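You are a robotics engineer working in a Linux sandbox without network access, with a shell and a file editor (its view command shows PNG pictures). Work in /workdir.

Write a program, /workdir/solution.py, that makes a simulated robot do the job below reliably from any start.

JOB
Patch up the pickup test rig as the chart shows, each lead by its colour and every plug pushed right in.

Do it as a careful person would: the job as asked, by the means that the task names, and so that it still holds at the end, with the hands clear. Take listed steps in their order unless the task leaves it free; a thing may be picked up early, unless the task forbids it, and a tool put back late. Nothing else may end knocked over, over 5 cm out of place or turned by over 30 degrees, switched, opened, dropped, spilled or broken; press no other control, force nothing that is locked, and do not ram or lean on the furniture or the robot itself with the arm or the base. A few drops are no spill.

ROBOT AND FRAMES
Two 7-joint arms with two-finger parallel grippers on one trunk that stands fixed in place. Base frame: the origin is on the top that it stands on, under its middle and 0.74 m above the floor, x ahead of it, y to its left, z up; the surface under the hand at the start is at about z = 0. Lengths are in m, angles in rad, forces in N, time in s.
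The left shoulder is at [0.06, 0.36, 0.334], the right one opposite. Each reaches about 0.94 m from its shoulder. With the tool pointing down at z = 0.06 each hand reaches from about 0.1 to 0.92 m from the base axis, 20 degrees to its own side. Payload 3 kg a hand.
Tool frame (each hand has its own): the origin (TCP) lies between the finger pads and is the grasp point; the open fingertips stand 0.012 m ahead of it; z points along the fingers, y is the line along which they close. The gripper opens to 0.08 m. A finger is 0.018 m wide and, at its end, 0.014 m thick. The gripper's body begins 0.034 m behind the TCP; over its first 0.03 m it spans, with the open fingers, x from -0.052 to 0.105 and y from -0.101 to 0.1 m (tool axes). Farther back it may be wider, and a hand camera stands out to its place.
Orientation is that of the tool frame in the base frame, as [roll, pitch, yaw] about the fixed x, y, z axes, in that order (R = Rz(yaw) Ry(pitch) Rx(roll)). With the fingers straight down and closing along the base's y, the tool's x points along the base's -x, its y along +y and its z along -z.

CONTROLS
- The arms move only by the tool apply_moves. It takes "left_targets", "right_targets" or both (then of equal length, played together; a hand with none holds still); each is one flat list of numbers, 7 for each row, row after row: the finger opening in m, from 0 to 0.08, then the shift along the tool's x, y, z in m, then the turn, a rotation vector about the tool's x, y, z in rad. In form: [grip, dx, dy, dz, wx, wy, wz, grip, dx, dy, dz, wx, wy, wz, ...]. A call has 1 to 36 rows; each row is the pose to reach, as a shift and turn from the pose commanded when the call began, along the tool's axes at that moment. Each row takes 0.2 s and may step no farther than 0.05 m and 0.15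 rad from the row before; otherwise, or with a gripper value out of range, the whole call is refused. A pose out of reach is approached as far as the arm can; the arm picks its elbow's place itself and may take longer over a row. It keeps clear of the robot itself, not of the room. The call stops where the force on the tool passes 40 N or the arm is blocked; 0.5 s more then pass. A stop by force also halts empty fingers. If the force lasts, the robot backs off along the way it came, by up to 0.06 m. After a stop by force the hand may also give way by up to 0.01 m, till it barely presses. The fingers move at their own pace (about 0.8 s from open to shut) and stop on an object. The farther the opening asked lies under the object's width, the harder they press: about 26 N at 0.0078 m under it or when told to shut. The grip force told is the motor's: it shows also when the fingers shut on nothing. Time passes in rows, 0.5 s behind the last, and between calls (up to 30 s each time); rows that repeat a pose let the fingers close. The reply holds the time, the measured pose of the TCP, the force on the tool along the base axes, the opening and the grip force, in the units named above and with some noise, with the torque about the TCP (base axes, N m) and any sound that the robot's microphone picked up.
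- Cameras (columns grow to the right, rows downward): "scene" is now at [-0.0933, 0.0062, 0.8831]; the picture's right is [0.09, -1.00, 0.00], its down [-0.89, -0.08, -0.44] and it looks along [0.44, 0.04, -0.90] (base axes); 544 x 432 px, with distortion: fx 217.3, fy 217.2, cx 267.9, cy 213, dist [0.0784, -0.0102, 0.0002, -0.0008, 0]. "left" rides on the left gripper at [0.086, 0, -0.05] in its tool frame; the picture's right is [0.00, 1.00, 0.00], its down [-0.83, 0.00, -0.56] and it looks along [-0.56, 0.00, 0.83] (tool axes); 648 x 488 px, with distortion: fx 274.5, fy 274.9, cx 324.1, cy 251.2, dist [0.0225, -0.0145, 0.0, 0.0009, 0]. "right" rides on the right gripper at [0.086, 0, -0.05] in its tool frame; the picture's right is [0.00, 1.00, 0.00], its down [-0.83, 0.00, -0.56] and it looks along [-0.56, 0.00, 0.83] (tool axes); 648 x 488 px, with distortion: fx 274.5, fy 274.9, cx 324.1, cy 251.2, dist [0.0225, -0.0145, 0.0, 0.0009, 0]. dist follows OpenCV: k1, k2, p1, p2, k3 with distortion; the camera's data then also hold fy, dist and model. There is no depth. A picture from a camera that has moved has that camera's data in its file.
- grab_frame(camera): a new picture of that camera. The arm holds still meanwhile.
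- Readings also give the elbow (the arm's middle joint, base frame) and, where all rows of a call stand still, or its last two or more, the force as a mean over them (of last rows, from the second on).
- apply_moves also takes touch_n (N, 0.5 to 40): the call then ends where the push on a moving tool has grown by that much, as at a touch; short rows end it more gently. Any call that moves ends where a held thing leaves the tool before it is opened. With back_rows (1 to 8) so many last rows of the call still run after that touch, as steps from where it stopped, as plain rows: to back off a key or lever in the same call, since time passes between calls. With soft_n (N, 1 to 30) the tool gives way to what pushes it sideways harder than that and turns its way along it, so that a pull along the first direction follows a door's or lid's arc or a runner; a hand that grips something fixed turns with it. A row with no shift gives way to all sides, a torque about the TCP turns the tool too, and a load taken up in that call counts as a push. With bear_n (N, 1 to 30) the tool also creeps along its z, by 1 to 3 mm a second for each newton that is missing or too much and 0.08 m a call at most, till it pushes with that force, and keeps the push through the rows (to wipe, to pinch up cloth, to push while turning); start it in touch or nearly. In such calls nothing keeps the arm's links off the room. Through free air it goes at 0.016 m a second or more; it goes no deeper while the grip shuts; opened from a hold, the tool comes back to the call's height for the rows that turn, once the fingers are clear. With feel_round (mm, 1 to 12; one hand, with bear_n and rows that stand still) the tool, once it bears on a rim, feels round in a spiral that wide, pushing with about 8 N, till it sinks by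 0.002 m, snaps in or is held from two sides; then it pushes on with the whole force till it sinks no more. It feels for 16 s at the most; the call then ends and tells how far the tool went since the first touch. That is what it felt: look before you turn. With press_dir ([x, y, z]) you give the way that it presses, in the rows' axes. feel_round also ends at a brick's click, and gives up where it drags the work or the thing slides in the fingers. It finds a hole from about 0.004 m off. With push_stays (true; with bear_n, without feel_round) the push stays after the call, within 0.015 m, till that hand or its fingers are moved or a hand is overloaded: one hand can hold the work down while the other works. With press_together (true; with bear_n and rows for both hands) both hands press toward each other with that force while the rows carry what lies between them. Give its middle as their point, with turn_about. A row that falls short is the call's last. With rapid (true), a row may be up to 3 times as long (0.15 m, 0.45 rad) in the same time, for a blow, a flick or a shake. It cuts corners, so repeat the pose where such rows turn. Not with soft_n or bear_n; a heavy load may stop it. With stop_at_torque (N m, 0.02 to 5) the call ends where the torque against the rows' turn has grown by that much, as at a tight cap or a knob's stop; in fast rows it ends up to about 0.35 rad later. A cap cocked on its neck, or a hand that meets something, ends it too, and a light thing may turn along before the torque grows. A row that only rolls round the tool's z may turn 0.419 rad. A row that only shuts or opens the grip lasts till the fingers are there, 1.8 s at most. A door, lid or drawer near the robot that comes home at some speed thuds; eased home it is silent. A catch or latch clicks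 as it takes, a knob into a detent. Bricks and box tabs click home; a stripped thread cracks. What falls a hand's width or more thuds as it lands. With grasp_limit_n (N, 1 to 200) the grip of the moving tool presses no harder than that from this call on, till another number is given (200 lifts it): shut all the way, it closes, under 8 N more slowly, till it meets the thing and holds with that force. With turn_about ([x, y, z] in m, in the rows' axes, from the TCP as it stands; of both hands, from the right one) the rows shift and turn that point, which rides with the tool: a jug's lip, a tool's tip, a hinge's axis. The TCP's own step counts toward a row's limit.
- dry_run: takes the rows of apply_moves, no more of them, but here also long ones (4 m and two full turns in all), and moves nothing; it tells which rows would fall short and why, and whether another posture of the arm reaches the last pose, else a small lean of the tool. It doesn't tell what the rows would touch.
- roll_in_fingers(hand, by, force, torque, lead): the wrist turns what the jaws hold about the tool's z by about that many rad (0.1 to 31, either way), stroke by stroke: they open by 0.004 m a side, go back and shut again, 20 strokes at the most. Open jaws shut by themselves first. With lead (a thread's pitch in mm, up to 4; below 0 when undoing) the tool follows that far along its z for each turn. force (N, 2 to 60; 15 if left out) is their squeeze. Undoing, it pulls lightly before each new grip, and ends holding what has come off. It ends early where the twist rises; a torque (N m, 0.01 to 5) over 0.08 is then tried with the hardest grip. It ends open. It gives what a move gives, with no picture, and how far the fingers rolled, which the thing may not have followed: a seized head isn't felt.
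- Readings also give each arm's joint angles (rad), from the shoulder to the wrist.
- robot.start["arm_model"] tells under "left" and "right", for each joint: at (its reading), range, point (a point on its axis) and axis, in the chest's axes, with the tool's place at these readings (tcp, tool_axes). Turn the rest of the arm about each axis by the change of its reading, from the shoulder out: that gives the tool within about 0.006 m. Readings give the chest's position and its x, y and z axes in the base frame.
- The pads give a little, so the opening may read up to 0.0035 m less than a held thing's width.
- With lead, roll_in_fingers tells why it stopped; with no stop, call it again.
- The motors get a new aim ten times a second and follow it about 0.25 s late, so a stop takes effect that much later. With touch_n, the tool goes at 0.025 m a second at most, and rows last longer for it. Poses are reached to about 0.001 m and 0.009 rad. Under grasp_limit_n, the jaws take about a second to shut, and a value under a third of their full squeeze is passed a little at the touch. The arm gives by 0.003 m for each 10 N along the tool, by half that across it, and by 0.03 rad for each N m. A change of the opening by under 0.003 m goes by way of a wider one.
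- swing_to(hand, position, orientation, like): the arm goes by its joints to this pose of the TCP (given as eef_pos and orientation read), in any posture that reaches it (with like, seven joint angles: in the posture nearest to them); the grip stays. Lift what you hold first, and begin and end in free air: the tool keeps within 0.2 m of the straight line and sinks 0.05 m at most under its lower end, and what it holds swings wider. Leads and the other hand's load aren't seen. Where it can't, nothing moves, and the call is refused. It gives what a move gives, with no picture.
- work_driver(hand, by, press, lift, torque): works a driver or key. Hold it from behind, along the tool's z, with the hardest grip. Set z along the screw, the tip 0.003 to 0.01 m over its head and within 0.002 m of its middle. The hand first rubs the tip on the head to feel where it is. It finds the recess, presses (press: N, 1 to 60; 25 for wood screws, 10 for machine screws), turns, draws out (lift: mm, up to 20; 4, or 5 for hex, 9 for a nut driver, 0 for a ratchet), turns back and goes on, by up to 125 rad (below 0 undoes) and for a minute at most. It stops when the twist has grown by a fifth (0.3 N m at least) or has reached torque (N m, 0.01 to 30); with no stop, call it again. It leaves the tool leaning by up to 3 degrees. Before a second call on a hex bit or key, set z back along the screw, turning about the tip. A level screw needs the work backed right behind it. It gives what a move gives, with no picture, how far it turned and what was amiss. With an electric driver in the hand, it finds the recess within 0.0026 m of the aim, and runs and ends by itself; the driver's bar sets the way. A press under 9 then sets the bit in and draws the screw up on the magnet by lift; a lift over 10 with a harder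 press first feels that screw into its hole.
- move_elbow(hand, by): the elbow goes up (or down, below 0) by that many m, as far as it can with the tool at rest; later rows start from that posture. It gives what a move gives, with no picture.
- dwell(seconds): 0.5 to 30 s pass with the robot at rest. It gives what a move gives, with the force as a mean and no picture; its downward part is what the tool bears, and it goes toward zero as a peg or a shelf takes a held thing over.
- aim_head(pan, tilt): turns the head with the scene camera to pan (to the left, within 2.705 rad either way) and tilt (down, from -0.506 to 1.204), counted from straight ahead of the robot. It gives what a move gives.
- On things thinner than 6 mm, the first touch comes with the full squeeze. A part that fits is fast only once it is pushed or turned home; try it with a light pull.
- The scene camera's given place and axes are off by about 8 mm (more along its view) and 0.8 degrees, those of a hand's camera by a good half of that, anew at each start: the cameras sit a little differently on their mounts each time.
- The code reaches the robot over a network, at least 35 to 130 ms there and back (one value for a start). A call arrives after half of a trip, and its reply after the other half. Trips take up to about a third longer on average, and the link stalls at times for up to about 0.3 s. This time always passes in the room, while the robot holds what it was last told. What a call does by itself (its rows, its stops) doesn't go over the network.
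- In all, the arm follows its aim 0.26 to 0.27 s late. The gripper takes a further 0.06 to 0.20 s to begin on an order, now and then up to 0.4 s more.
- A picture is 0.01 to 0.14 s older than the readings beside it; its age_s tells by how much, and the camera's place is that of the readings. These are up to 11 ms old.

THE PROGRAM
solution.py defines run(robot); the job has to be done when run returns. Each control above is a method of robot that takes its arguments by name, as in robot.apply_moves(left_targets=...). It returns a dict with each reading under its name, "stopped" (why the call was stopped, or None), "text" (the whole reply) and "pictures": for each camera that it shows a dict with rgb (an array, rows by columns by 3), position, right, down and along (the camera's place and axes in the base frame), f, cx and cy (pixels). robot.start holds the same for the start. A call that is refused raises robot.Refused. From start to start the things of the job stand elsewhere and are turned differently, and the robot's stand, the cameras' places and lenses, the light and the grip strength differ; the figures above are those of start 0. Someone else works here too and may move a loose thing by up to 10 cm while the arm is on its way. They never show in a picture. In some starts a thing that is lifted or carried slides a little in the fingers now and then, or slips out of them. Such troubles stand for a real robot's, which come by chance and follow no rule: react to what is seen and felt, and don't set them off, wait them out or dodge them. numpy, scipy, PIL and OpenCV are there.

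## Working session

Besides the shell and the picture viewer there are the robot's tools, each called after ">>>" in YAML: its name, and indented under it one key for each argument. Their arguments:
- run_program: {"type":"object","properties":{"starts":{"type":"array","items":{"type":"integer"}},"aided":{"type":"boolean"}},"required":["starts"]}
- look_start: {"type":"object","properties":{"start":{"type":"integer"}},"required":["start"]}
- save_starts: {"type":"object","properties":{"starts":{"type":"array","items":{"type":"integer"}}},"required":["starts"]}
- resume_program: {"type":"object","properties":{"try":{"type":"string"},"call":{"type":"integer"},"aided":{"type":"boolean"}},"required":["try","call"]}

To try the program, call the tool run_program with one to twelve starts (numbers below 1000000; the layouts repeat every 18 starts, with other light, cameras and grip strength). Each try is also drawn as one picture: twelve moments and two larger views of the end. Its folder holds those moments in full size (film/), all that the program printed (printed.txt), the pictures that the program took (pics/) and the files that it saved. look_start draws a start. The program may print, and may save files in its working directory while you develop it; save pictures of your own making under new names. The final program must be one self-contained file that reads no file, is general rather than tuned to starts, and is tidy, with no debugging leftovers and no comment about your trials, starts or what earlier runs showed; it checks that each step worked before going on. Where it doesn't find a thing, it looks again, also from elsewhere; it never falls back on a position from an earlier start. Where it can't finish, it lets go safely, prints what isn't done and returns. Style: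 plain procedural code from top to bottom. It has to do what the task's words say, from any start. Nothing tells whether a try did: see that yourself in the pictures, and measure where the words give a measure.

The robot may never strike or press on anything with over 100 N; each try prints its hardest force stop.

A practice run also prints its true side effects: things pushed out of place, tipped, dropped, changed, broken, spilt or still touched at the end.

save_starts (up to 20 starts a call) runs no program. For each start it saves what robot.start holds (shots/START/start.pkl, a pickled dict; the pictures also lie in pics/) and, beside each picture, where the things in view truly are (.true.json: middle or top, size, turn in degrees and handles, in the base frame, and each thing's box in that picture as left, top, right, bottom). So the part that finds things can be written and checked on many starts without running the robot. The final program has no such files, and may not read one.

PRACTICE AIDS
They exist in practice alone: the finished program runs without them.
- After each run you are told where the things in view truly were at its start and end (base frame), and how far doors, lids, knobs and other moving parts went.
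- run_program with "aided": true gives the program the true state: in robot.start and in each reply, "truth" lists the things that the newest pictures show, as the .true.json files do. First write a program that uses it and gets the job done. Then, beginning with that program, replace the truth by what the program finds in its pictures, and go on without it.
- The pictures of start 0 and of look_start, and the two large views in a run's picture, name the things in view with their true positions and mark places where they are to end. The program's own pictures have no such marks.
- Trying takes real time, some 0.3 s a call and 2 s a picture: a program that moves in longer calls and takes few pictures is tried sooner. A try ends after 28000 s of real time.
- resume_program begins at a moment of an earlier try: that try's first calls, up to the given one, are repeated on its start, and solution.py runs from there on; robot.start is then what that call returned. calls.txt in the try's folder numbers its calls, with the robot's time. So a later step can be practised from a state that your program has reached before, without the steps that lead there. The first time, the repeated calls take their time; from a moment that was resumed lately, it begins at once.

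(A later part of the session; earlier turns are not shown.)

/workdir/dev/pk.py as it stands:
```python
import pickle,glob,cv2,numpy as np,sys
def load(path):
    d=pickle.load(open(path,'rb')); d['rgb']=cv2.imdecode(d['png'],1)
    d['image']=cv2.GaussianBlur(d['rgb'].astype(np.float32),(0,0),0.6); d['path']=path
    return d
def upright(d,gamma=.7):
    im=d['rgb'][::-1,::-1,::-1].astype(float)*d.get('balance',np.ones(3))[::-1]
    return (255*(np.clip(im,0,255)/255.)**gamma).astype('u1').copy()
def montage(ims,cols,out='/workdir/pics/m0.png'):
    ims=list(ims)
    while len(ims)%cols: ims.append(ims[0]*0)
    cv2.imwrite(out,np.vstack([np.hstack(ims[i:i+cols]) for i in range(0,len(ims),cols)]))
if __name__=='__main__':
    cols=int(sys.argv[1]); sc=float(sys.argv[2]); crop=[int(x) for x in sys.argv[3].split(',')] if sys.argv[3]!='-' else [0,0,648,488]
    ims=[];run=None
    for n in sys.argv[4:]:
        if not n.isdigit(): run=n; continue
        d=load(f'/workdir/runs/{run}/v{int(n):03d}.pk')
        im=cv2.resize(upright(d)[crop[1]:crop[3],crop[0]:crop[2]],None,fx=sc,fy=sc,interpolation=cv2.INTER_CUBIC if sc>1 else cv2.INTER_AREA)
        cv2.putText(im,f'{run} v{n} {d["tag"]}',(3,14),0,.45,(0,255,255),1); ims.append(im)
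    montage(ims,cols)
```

View /workdir/pics/m0.png

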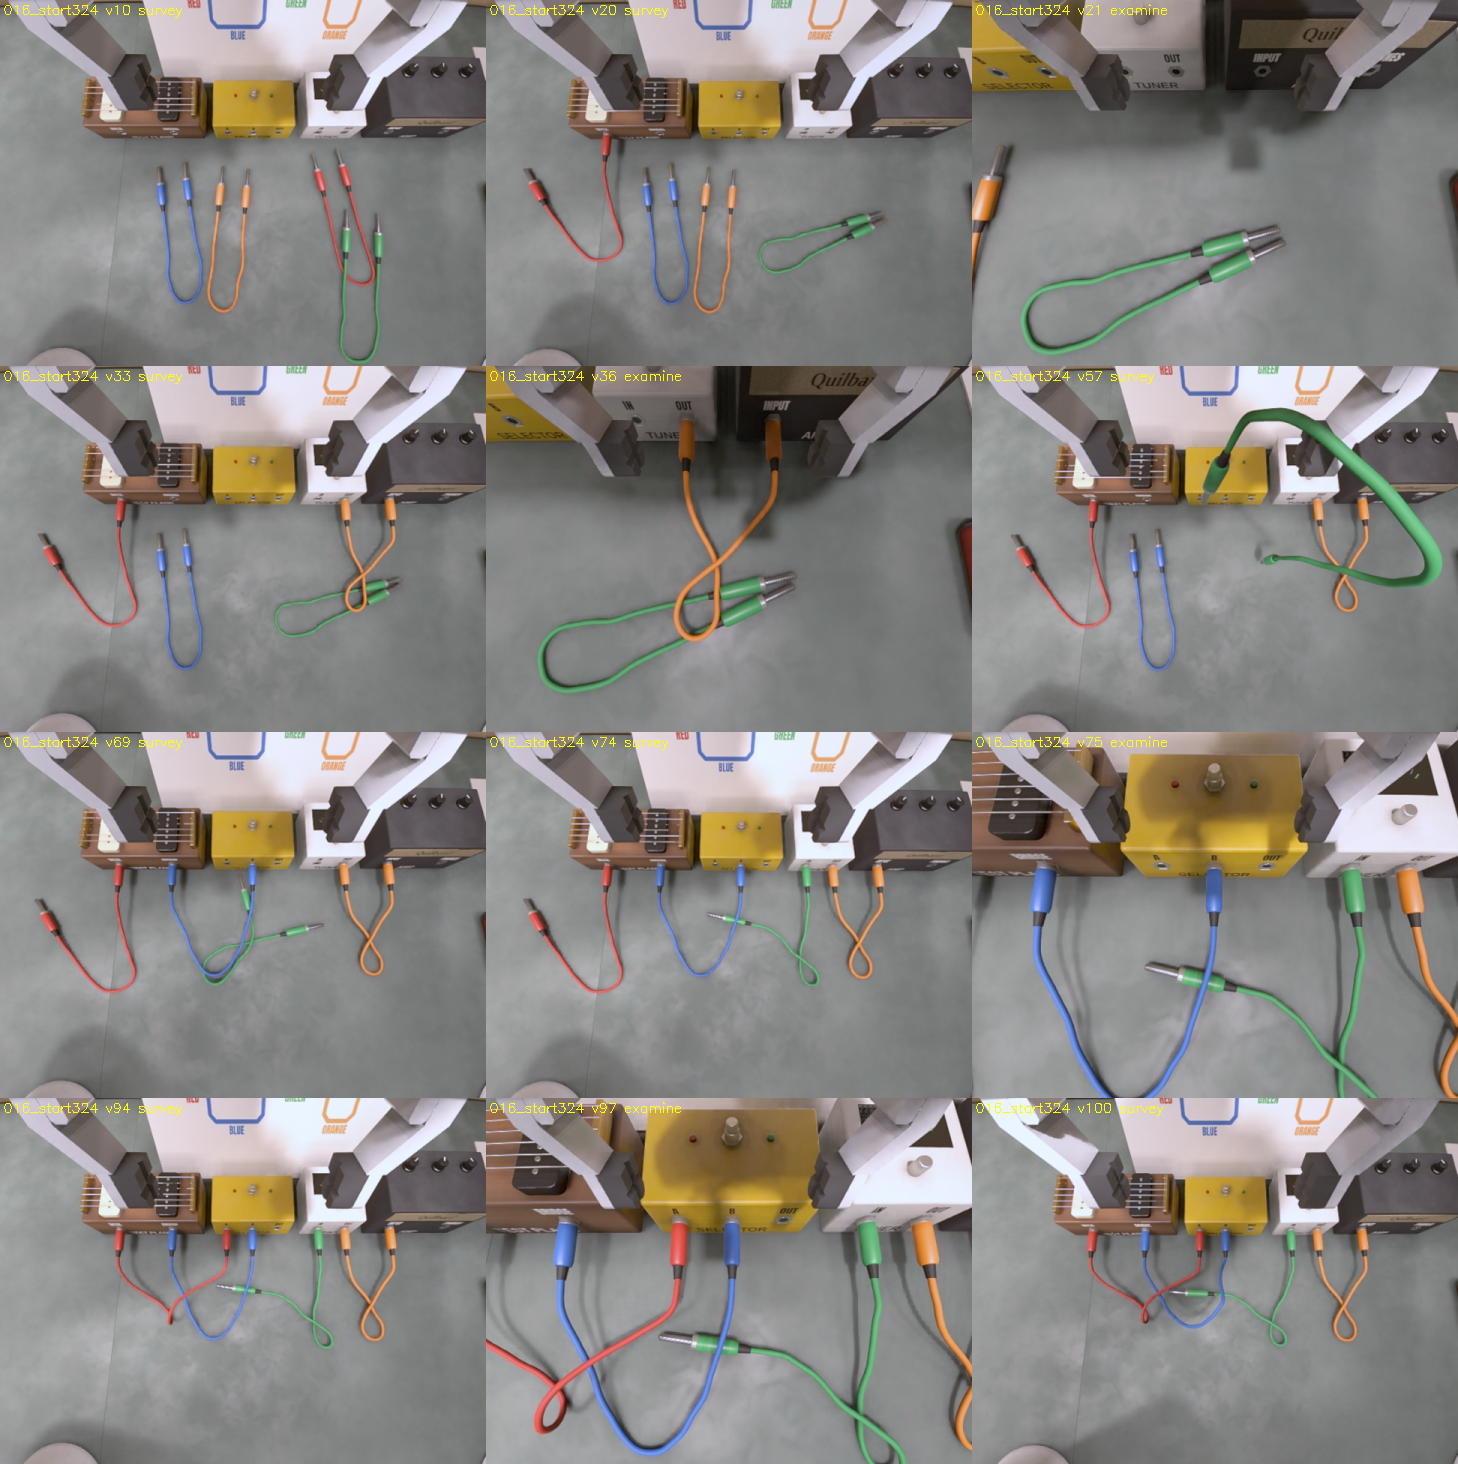

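```bash
cd /workdir && f(){ sed "s/\['stops so far.*//; s/ q \[[^]]*\]//; s/(left hand): //" | cut -c1-150 | grep -v "^spot\|^fit_plug"; }; awk '/#415 /,/#545 /' runs/016_start324/log.txt | f | awk 'NR<48 || /stopped/'; echo; awk '/#310 /,/#356 /' runs/016_start328/log.txt | f
```

```text
    #415 724.8 l n1 [0.3602, -0.1193, 0.2779] F [-1.1, 1.1, 0.3] g 0.0796    
    #416 726.1 swing [0.3606, -0.1182, 0.2802] [0.702, 0.248, 0.225, 1.868, 0.271, 1.293, 0.817] None
    #417 727.3 l n3 [0.36, -0.1181, 0.2505] F [-0.1, -0.1, 0.6] g 0.0796    
    view v096 survey
survey g(0.369 0.073 82 s0.65) [3.6s]
next_step green (0.3692 0.0729 0.0069 y82 p0.0) > 4 landing None [0.0s]
    #419 730.7 l n8 [0.4536, 0.0657, 0.1154] F [-0.4, 0.0, 0.1] g 0.0796    
    view v097 examine
    #421 732.2 l n4 [0.364, 0.0784, 0.1157] F [-1.0, 0.5, -0.2] g 0.0796    
    view v098 examine
examine [0.87, 0.85] [1.2s]
plan_grasps ['4.4'] [0.7s]
reachable_grasp cost 4.38 [0.3663 0.0678 0.0148] yaw 117 lean 0.12 open 0.040 [0.0s]
    #424 739.2 l n20 [0.3668, 0.067, 0.0652] F [0.3, 0.2, 0.0] g 0.0405    
    view v099 pick
    #426 740.8 l n2 [0.3667, 0.0681, 0.0454] F [0.9, 0.2, 0.6] g 0.0405    
    #427 742.6 l n6 [0.366, 0.067, 0.0172] F [-0.1, 0.4, 0.5] g 0.0405 5   
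    #428 743.8 l n3 [0.3659, 0.0666, 0.015] F [0.1, 0.0, -0.4] g 0.0405 5   
    #429 745.0 l n1 [0.3658, 0.0679, 0.0151] F [0.0, 0.5, 0.6] g 0.0118    
pick (0.0059 -0.0000 -0.0090 y0 p-6.9) [0.5s]
    #430 747.2 l n3 [0.3649, 0.0676, 0.055] F [0.4, -0.9, -2.1] g 0.0118 8   
    #431 749.0 l n2 [0.3655, 0.0679, 0.0858] F [0.1, 0.3, -2.0] g 0.0118 8   
DROP carry [0.3663 0.0678 0.0854]
    #432 750.0 l n1 [0.3655, 0.0679, 0.0855] F [0.5, -0.1, -1.4] g 0.0182    
    #433 751.0 l n1 [0.3653, 0.0679, 0.0851] F [-0.3, 0.8, -0.2] g 0.0    
carry False [0.0s]
free_spot (-0.11, np.float64(-0.059999999999999776)) [0.2s]
    #434 752.4 l n1 [0.3653, 0.0669, 0.086] F [-0.6, 1.1, -0.5] g 0.024    
    #435 753.2 l n1 [0.3674, 0.0641, 0.1127] F [1.3, 1.4, -4.7] g 0.0241    
    #436 754.0 l n1 [0.3677, 0.0648, 0.1177] F [0.9, 0.0, -6.1] g 0.0241    
set_down None [0.0s]
    #437 756.7 l n20 [0.3699, 0.0713, 0.1361] F [-0.4, 0.2, -11.4] g 0.08  stopped in row 6 the force on the tool passed its limit a  
    #438 758.3 l n4 [0.3657, 0.0725, 0.1375] F [1.3, 0.6, -14.1] g 0.08  stopped in row 3 the force on the tool passed its limit a  
    #439 761.0 l n20 [0.3684, 0.0826, 0.1332] F [6.1, 3.6, -14.4] g 0.08  stopped in row 9 the force on the tool passed its limit a  
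    #440 762.0 l n5 [0.3694, 0.0866, 0.1484] F [0.2, -0.2, 0.3] g 0.08  stopped in row 3 the force on the tool passed its limit a  
    #441 764.8 l n11 [0.3858, 0.0825, 0.2893] F [-0.4, 0.5, -0.1] g 0.08    
    view v100 survey
survey g(0.365 0.110 90 s0.95) [1.4s]
next_step green (0.3648 0.1104 0.0069 y90 p0.0) > 4 landing None [0.0s]
    #443 768.3 l n7 [0.4487, 0.111, 0.1158] F [-0.1, 0.6, 0.1] g 0.08    
    view v101 examine
    #445 769.8 l n4 [0.3592, 0.1097, 0.1152] F [0.1, 0.3, -0.3] g 0.08    
    view v102 examine
examine [1.04, 0.96] [1.0s]
plan_grasps ['0.2'] [1.7s]
    dry left hand would fall short: row 12, 13, 14, 15 (row 12: joint 1, 7 at its end (1 is at the shoulder); short by 0.002 m and 0.087 rad; another 
    dry left hand would fall short: row 20, 21, 22, 23, 24, 25, 26, 27, 28, 29, 30 (row 20: joint 1, 7 at its end (1 is at the shoulder); short by 0.0
    #505 790.1 l n6 [0.3733, 0.0154, 0.0367] F [5.5, 11.7, -0.8] g 0.0117 4 stopped in row 3 TOUCHes on the row's line, as far along   
    #508 795.1 l n2 [0.385, 0.0313, 0.091] F [4.2, 11.5, -11.5] g 0.019  stopped in row 2 the force on the tool passed its limit a  
    #510 797.3 l n6 [0.3868, 0.0457, 0.113] F [4.8, 9.6, -13.9] g 0.0269  stopped in row 2 the force on the tool passed its limit a  
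    #511 798.2 l n4 [0.3901, 0.0581, 0.1272] F [3.9, 7.1, -12.6] g 0.0435  stopped in row 2 the force on the tool passed its limit a  
    #512 799.7 l n9 [0.3952, 0.069, 0.1291] F [3.2, 5.7, -7.8] g 0.0752  stopped in row 5 the force on the tool passed its limit a  
    #513 800.8 l n7 [0.3984, 0.0771, 0.156] F [-0.6, 0.3, 0.3] g 0.0801  stopped in row 3 the force on the tool passed its limit a  
    #532 830.9 l n8 [0.3568, 0.0223, 0.0823] F [0.6, 3.9, -1.7] g 0.0117 8 stopped in row 8 TOUCHes on the row's line, as far along   
    #538 840.2 l n11 [0.3859, 0.0503, 0.13] F [5.1, 0.4, -11.0] g 0.0629  stopped in row 3 the force on the tool passed its limit a  
    #539 842.2 l n4 [0.3956, 0.0518, 0.1374] F [7.7, -1.6, -17.0] g 0.0787  stopped in row 2 the force on the tool passed its limit a  
```

```bash
cd /workdir && python dev/pk.py 3 0.75 - 016_start328 63 64 67 68 70 71 016_start324 102 103 104
```

```text
(no output)
```

View /workdir/pics/m0.png

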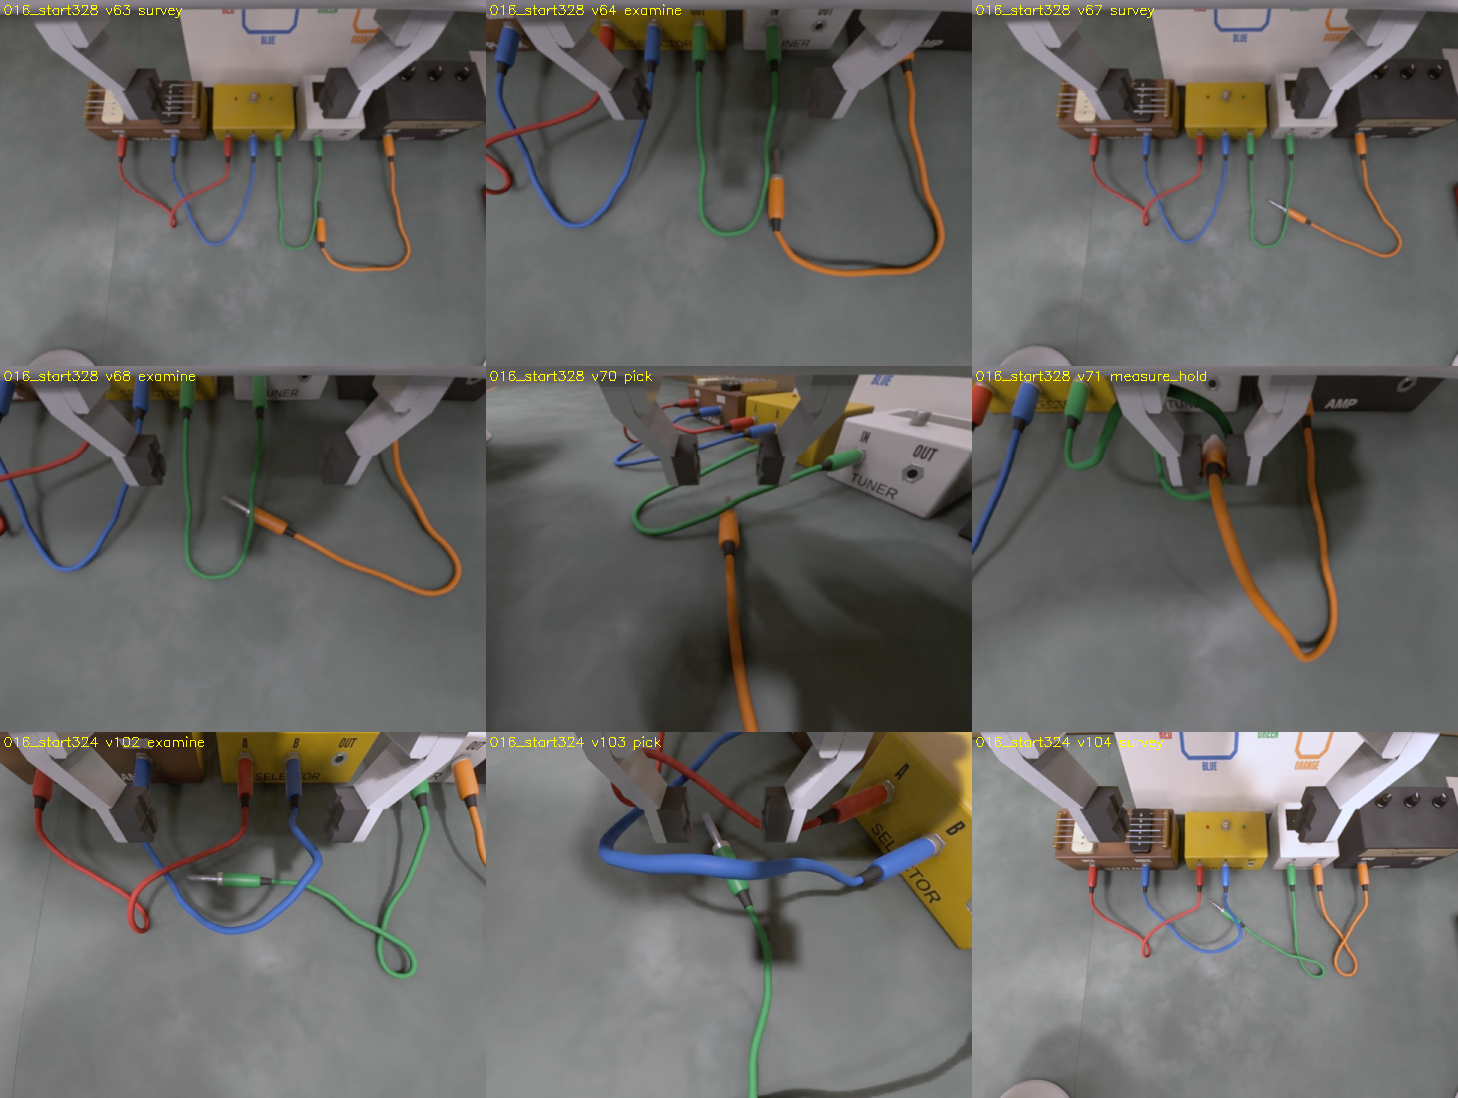

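```bash
cd /workdir && python dev/lg.py 011_start0 012_start54 | cut -c1-150; awk '/^def tug/,/^def before_socket/' dev/main_v2.py | head -60; grep -c "g:NONE" <(python dev/lg.py $(ls runs | grep "^01[12]_")); python dev/lg.py $(ls runs | grep "^01[12]_") | grep -o "g:[0-9.]*" | sort | uniq -c | tr '\n' ' '
```

```text
== 011_start0
def tug(job, views, colour, pose, others, survey_view):
    """Pinch a lead's cable and draw its plug out to a free spot. Without a pose, the plug is one that is hidden."""
    points = bench(job, (-0.33, -0.03), (-0.5, 0.5), 0.003).reshape(-1, 3)
    own = [colour_maps(view)[0][colour] for view in views]
    points = points[seen_in_all(views, own, points) > 0.6]
    if pose is None:
        known = [seated_pose(job, k) for k in job["wires"][colour] if k in job["plugged"]] + others
        costs = -8 * np.min([np.linalg.norm(points - other[:3], axis=1) for other in known] or [0 * points[:, 0]], 0)
    else:
        costs = 25 * np.linalg.norm(points - along_plug(pose, BOOT_END - 0.02), axis=1)
    pinches = []
    for yaw in job["yaw"] + np.linspace(-np.pi / 2, np.pi / 2, 18, endpoint=False):
        line = np.outer(np.linspace(-0.012, 0.012, 7), heading(yaw))
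        pads = np.concatenate([line + side * heading(yaw + np.pi / 2)
                               for side in (-0.024, -0.02, -0.016, -0.012, -0.008, 0.008, 0.012, 0.016, 0.02, 0.024)])
        along = seen_in_all(views, own, points[:, None] + line).mean(-1)
        beside = clutter(job, views, others + [pose] * (pose is not None), points[:, None] + pads).mean(-1)
        pinches += [(cost + 3 * troubles_near(job, point, 0.015), point, yaw)
                    for cost, point in zip((costs + 20 * beside - 4 * along)[along > 0.6], points[along > 0.6])]
    pinches = [(point * [1, 1, 0] + (job["origin"][2] + fingertip_drop(0) + 0.0002) * UP, yaw)
               for _, point, yaw in sorted(pinches, key=lambda pinch: pinch[0])]
    pinches = (pinch for pinch in pinches if clear_of_rig(job, *pinch, 0.0, 0.018))
    for place, yaw in itertools.islice(pinches, 0, 60, 4):
        if pose is None:
            ahead, side, _ = rig_coordinates(job, place)
            spot, turn = (max(ahead - 0.1, -0.22), side if ahead > -0.14 else side - 0.1 * np.sign(side)), 0.0
        else:
            ahead, side = free_spot(job, survey_view, colour, pose[:3])
            turn = np.clip(wrap(job["yaw"] - pose[3]), -1.5, 1.5)
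            offset = hand_axes(turn - job["yaw"], 0) @ (place - pose[:3])
            spot = (max(ahead + offset[0], -0.22), side + offset[1])
        for yaw in sorted((yaw, yaw - np.pi, yaw + np.pi), key=lambda way: abs(way + turn / 2))[:2]:
            if in_reach(job, (place + 0.09 * UP, yaw, 0.0), (place, yaw, 0.0), (on_rig(job, *spot, 0.03), yaw + turn, 0.0)):
                job["troubles"].append(place)
                move(job, (place + 0.1 * UP, yaw, 0.0), grip=0.018)
                if reach_down(job, place, yaw, 0.0, 0.018) < 0.002:
                    move(job, aimed(job), grip=0.0)
                    set_down(job, spot, yaw + turn, 0.0)
                else:
                    let_go(job)
                return


# ---------------------------------------------------------------- plugging in

def before_socket(job, hold, k):
17
     17 g:     138 g:0.0       2 g:0.2      47 g:0.3       1 g:0.5       1 g:0.6       2 g:0.8       1 g:0.9       1 g:1.4       1 g:1.5       1 g:2.4       3 g:4.0 Traceback (most recent call last):
  File "/workdir/dev/lg.py", line 4, in <module>
    for l in open(f'/workdir/runs/{run}/log.txt'):
             ~~~~^^^^^^^^^^^^^^^^^^^^^^^^^^^^^^^^
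FileNotFoundError: [Errno 2] No such file or directory: '/workdir/runs/011_start0/log.txt'
```

```bash
cd /workdir && python dev/lg.py 012_start54 010_start0 2>&1 | cut -c1-170;  python dev/lg.py $(ls runs | grep "^01[12]_") | grep -B1 -A1 "g:NONE\|g:4\|g:2" | grep -v SHORT | cut -c1-150; python dev/pk.py 3 0.6 - 012_start54 10 15 20 25 30 35
```

```text
== 012_start54

#29 v010 red>0 (0.401 -0.104 y15) L0.33 g:0.0 h(3,-9,-5.6) T20s sw
#64 v015 green>4 (0.305 -0.149 y-53) g:0.8 h(-7,-7,-6.6) T20s
#90 v020 green>5 (0.299 -0.081 y-120) g:0.0 h(3,-8,-9.0) T20s sw
#118 v025 orange>6 (0.368 0.121 y-8) L-0.26 g:0.3 h(2,-9,-13.0) T20s
#148 v030 orange>7 (0.347 -0.227 y-53) g:0.3 h(0,-8,-14.3) T20s
#173 v035 blue>3 (0.377 0.178 y15) g:0.0 h(4,-7,-6.3) T20s
#199 v040 blue>1 (0.356 0.194 y52) g:0.0 h(5,-8,-7.0) T20s sw
#228 v045 red>2 (0.371 0.419 y45) g:0.0 h(4,-8,-6.5) T20s s0:0.0 s1:0.5 s2:0.75 s3:0.75 s4:0.75 s5:0.5 s6:0.0 s7:0.5
Done: every plug is right in. t=413.9 calls=264
== 010_start0

#29 v010 red>0 (0.393 -0.057 y15) L0.33 g:0.0 h(4,-8,-6.3) T20s
#58 v015 sw green>4 (0.310 -0.103 y-38) g:0.0 h(4,-7,-6.6) T20s
#84 v020 green>5 (0.304 -0.135 y-75) g:0.0 h(4,-9,-7.1) T20s
#109 v025 sw orange>6 (0.367 0.121 y-8) L-0.26 g:0.0 h(3,-8,-6.1) T20s
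#139 v030 orange>7 (0.346 -0.226 y-53) g:0.3 h(3,-9,-13.3) T20s
#163 v035 blue>3 (0.378 0.178 y7) g:0.0 T5@0.0134 h(3,-7,-6.8) T20s
#187 v040 blue>1 (0.357 0.194 y52) g:0.0 h(6,-8,-6.7) T20s
#211 v045 sw red>2 (0.414 0.346 y60) g:1.5 h(10,-7,-4.9) T20s s0:-0.25 s1:0.0 s2:0.5 s3:0.5 s4:0.5 s5:0.0 s6:-0.25 s7:0.0
Done: every plug is right in. t=353.9 calls=246
#206 v040 blue>1 (0.309 0.142 y52) g:0.0 h(4,-7,-6.5) T20s sw
#234 v045 red>2 (0.300 0.373 y52) g:4.0 SET_DOWN sw
#277 v049 red>2 (0.321 0.364 y45) g:4.0 SET_DOWN sw
#372 v061 red>0 (0.315 0.337 y37) g:NONE
#394 v064 red>0 (0.315 0.337 y37) g:NONE
#414 v067 TUG
#460 v070 red>0 (0.303 0.365 y22) L0.13 g:NONE
#467 v073 red>0 (0.314 0.337 y37) g:NONE
#487 v076 sw,077 TUG
#538 v080,081 red>0 (0.303 0.365 y22) L0.13 g:NONE
#550 v084,085,086 red>0 (0.314 0.335 y37) g:NONE
#576 v089,090 sw,091 TUG
#629 v094,095,096 red>0 (0.303 0.365 y22) L0.13 g:NONE
#646 v099,100,101 red>0 (0.314 0.335 y37) g:NONE
#670 v104,105,106 TUG
#720 v109,110,111 red>0 (0.303 0.365 y22) L0.13 g:NONE
#736 v114,115,116 red>0 (0.314 0.337 y37) g:NONE
#762 v119,120,121 TUG
#812 v124,125,126 red>0 (0.303 0.365 y22) L0.13 g:NONE
#825 v129,130,131 red>0 (0.314 0.335 y37) g:NONE
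#849 v134,135,136 TUG
#899 v139,140,141 red>0 (0.305 0.365 y22) L0.13 g:NONE
#935 v144,145 sw,146 red>0 (0.303 0.365 y22) L0.13 g:NONE
#973 v149,150,151 TUG
--

#29 v010 red>0 (0.331 -0.077 y-38) L0.33 g:2.4 h(-4,-8,-3.4) T8 h(-4,-8,-2.8) T8 h(-4,-8,-2.5) T20s sw
#76 v017 green>5 (0.322 -0.123 y-22) g:0.0 h(3,-8,-6.4) T20s
--
#214 v042 blue>1 (0.358 0.196 y52) g:0.0 h(4,-8,-6.7) T20s sw
#242 v047 red>2 (0.308 0.410 y97) g:4.0 SET_DOWN sw
#311 v051 red>2 (0.377 0.413 y52) g:0.0 h(4,-8,-7.0) T20s s0:0.0 s1:0.0 s2:0.0 s3:0.0 s4:0.25 s5:0.0 s6:0.0 s7:-0.25
--
```

View /workdir/pics/m0.png

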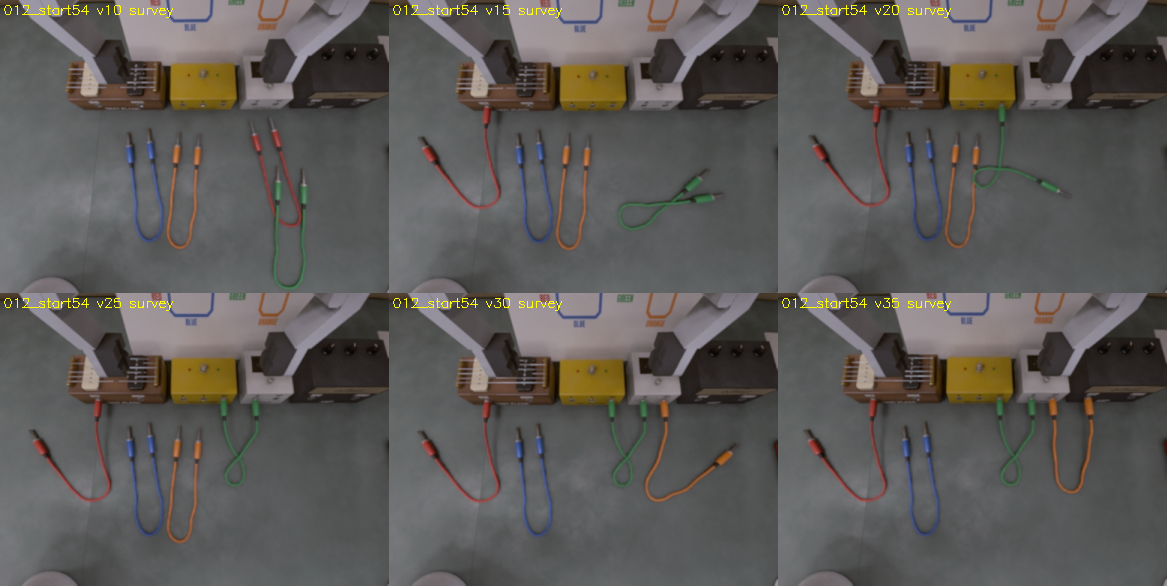

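```bash
cd /workdir && for r in $(ls runs | grep "^010_"); do python dev/lg.py $r 2>/dev/null | grep "==\|TUG\|NONE\|one" | cut -c1-170 | head -12; done
```

```text
== 010_start0
Done: every plug is right in. t=353.9 calls=246
== 010_start10
#90 v020 sw blue>1 (0.384 0.527 y0) L0.01 g:0.0 PICK-NONE
Done: every plug is right in. t=411.4 calls=274
== 010_start15
#219 v047 blue>3 (0.430 0.195 y-38) g:5.1 PICK-NONE
#234 v051 sw blue>3 (0.429 0.197 y-38) g:3.7 T5@0.0133 PICK-NONE
#250 v055,056 sw,057 blue>3 (0.429 0.194 y-30) g:6.3 T5@0.0132 PICK-NONE
#270 v061 sw,062,063 blue>3 (0.427 0.194 y-30) g:NONE T5@0.0175 T5@0.0169 T5@0.0176 TUG
#296 v066,067,068 blue>3 (0.430 0.194 y-30) g:7.5 STOP(the force on the tool ) PICK-NONE
#315 v072,073 sw,074 blue>3 (0.429 0.191 y-30) g:7.5 PICK-NONE
#331 v078 sw,079,080 blue>3 (0.429 0.192 y-30) g:NONE T5@0.0223 T5@0.0193 T5@0.0183 TUG
#357 v083,084,085 blue>3 (0.433 0.195 y-38) g:5.8 STOP(the force on the tool ) PICK-NONE
#376 v089,090 sw,091 sw STOP(the force on the tool ) SET_DOWN TUG,092 sw blue>3 (0.192 0.102 y165) g:1.0 h(3,-8,-6.8) T20s s0:0.0 s1:1.75 s2:0.75 s3:0.0 s4:1.0 s5:0.5 s6:
Done: every plug is right in. t=689.4 calls=447
== 010_start16
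Done: every plug is right in. t=352.8 calls=241 SHORT
== 010_start3
#258 v051 blue>3 (0.436 0.174 y-38) g:NONE T5@0.0196 STOP(the force on the tool ) STOP(the force on the tool ) T4@0.0344 SET_DOWN TUG
#279 v054 blue>3 (0.441 0.183 y-45) g:NONE T5@0.019 T5@0.0179 T5@0.0178 TUG
#300 v057 blue>3 (0.441 0.183 y-45) g:NONE STOP(the force on the tool ) POP T4@0.0171 SET_DOWN TUG SHORT s0:0.75 SHORT s1:None SHORT s1:None SHORT s2:-0.25 SHORT s4:None 
#364 v075 sw green>4 (0.462 0.014 y0) EXAM-NONE
#372 v078 green>4 (0.460 0.014 y0) EXAM-NONE
#379 v081 green>4 (0.460 -0.059 y0) L0.06 EXAM-NONE
#386 v084 green>4 (0.460 0.014 y0) EXAM-NONE
#393 v087,088 blue>3 (0.424 0.222 y-15) g:3.6 T5@0.0396 T5@0.0396 T5@0.04 PICK-NONE
#416 v092 green>4 (0.462 -0.060 y0) L0.06 EXAM-NONE
#423 v095,096,097 blue>3 (0.424 0.224 y-22) g:3.4 T5@0.0196 T5@0.0246 T5@0.0238 PICK-NONE
#448 v101 sw green>4 (0.460 0.014 y0) EXAM-NONE
== 010_start6
#145 v033 sw,034 blue>3 (0.379 0.116 y-38) g:NONE T5@0.0176 T5@0.0124 STOP(the force on the tool ) T4@0.0386 SET_DOWN TUG THUD
#169 v037,038 sw blue>3 (0.145 0.005 y172) EXAM-NONE
#179 v041 sw,042 blue>3 (0.082 0.022 y-172) g:NONE T4@0.017 SET_DOWN TUG
#320 v058 sw,059 green>5 (0.385 -0.036 y-30) g:3.8 PICK-NONE
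#338 v063,064 sw,065 green>5 (0.385 -0.039 y-22) EXAM-NONE
#350 v068 sw,069,070 green>5 (0.385 -0.037 y-22) EXAM-NONE
#362 v073,074,075 red>2 (0.382 0.247 y37) g:4.8 PICK-NONE
#381 v079,080,081 red>2 (0.380 0.247 y37) g:4.5 PICK-NONE
#400 v085,086 sw,087 green>5 (0.385 -0.039 y-22) g:6.0 PICK-NONE
#420 v091 sw,092 sw,093 red>2 (0.379 0.250 y37) g:NONE T5@0.0174 T5@0.0174 T5@0.0175 TUG
#454 v096 sw,097 sw,098 sw red>2 (0.382 0.250 y37) g:NONE SHORT SET_DOWN TUG SHORT SHORT
```

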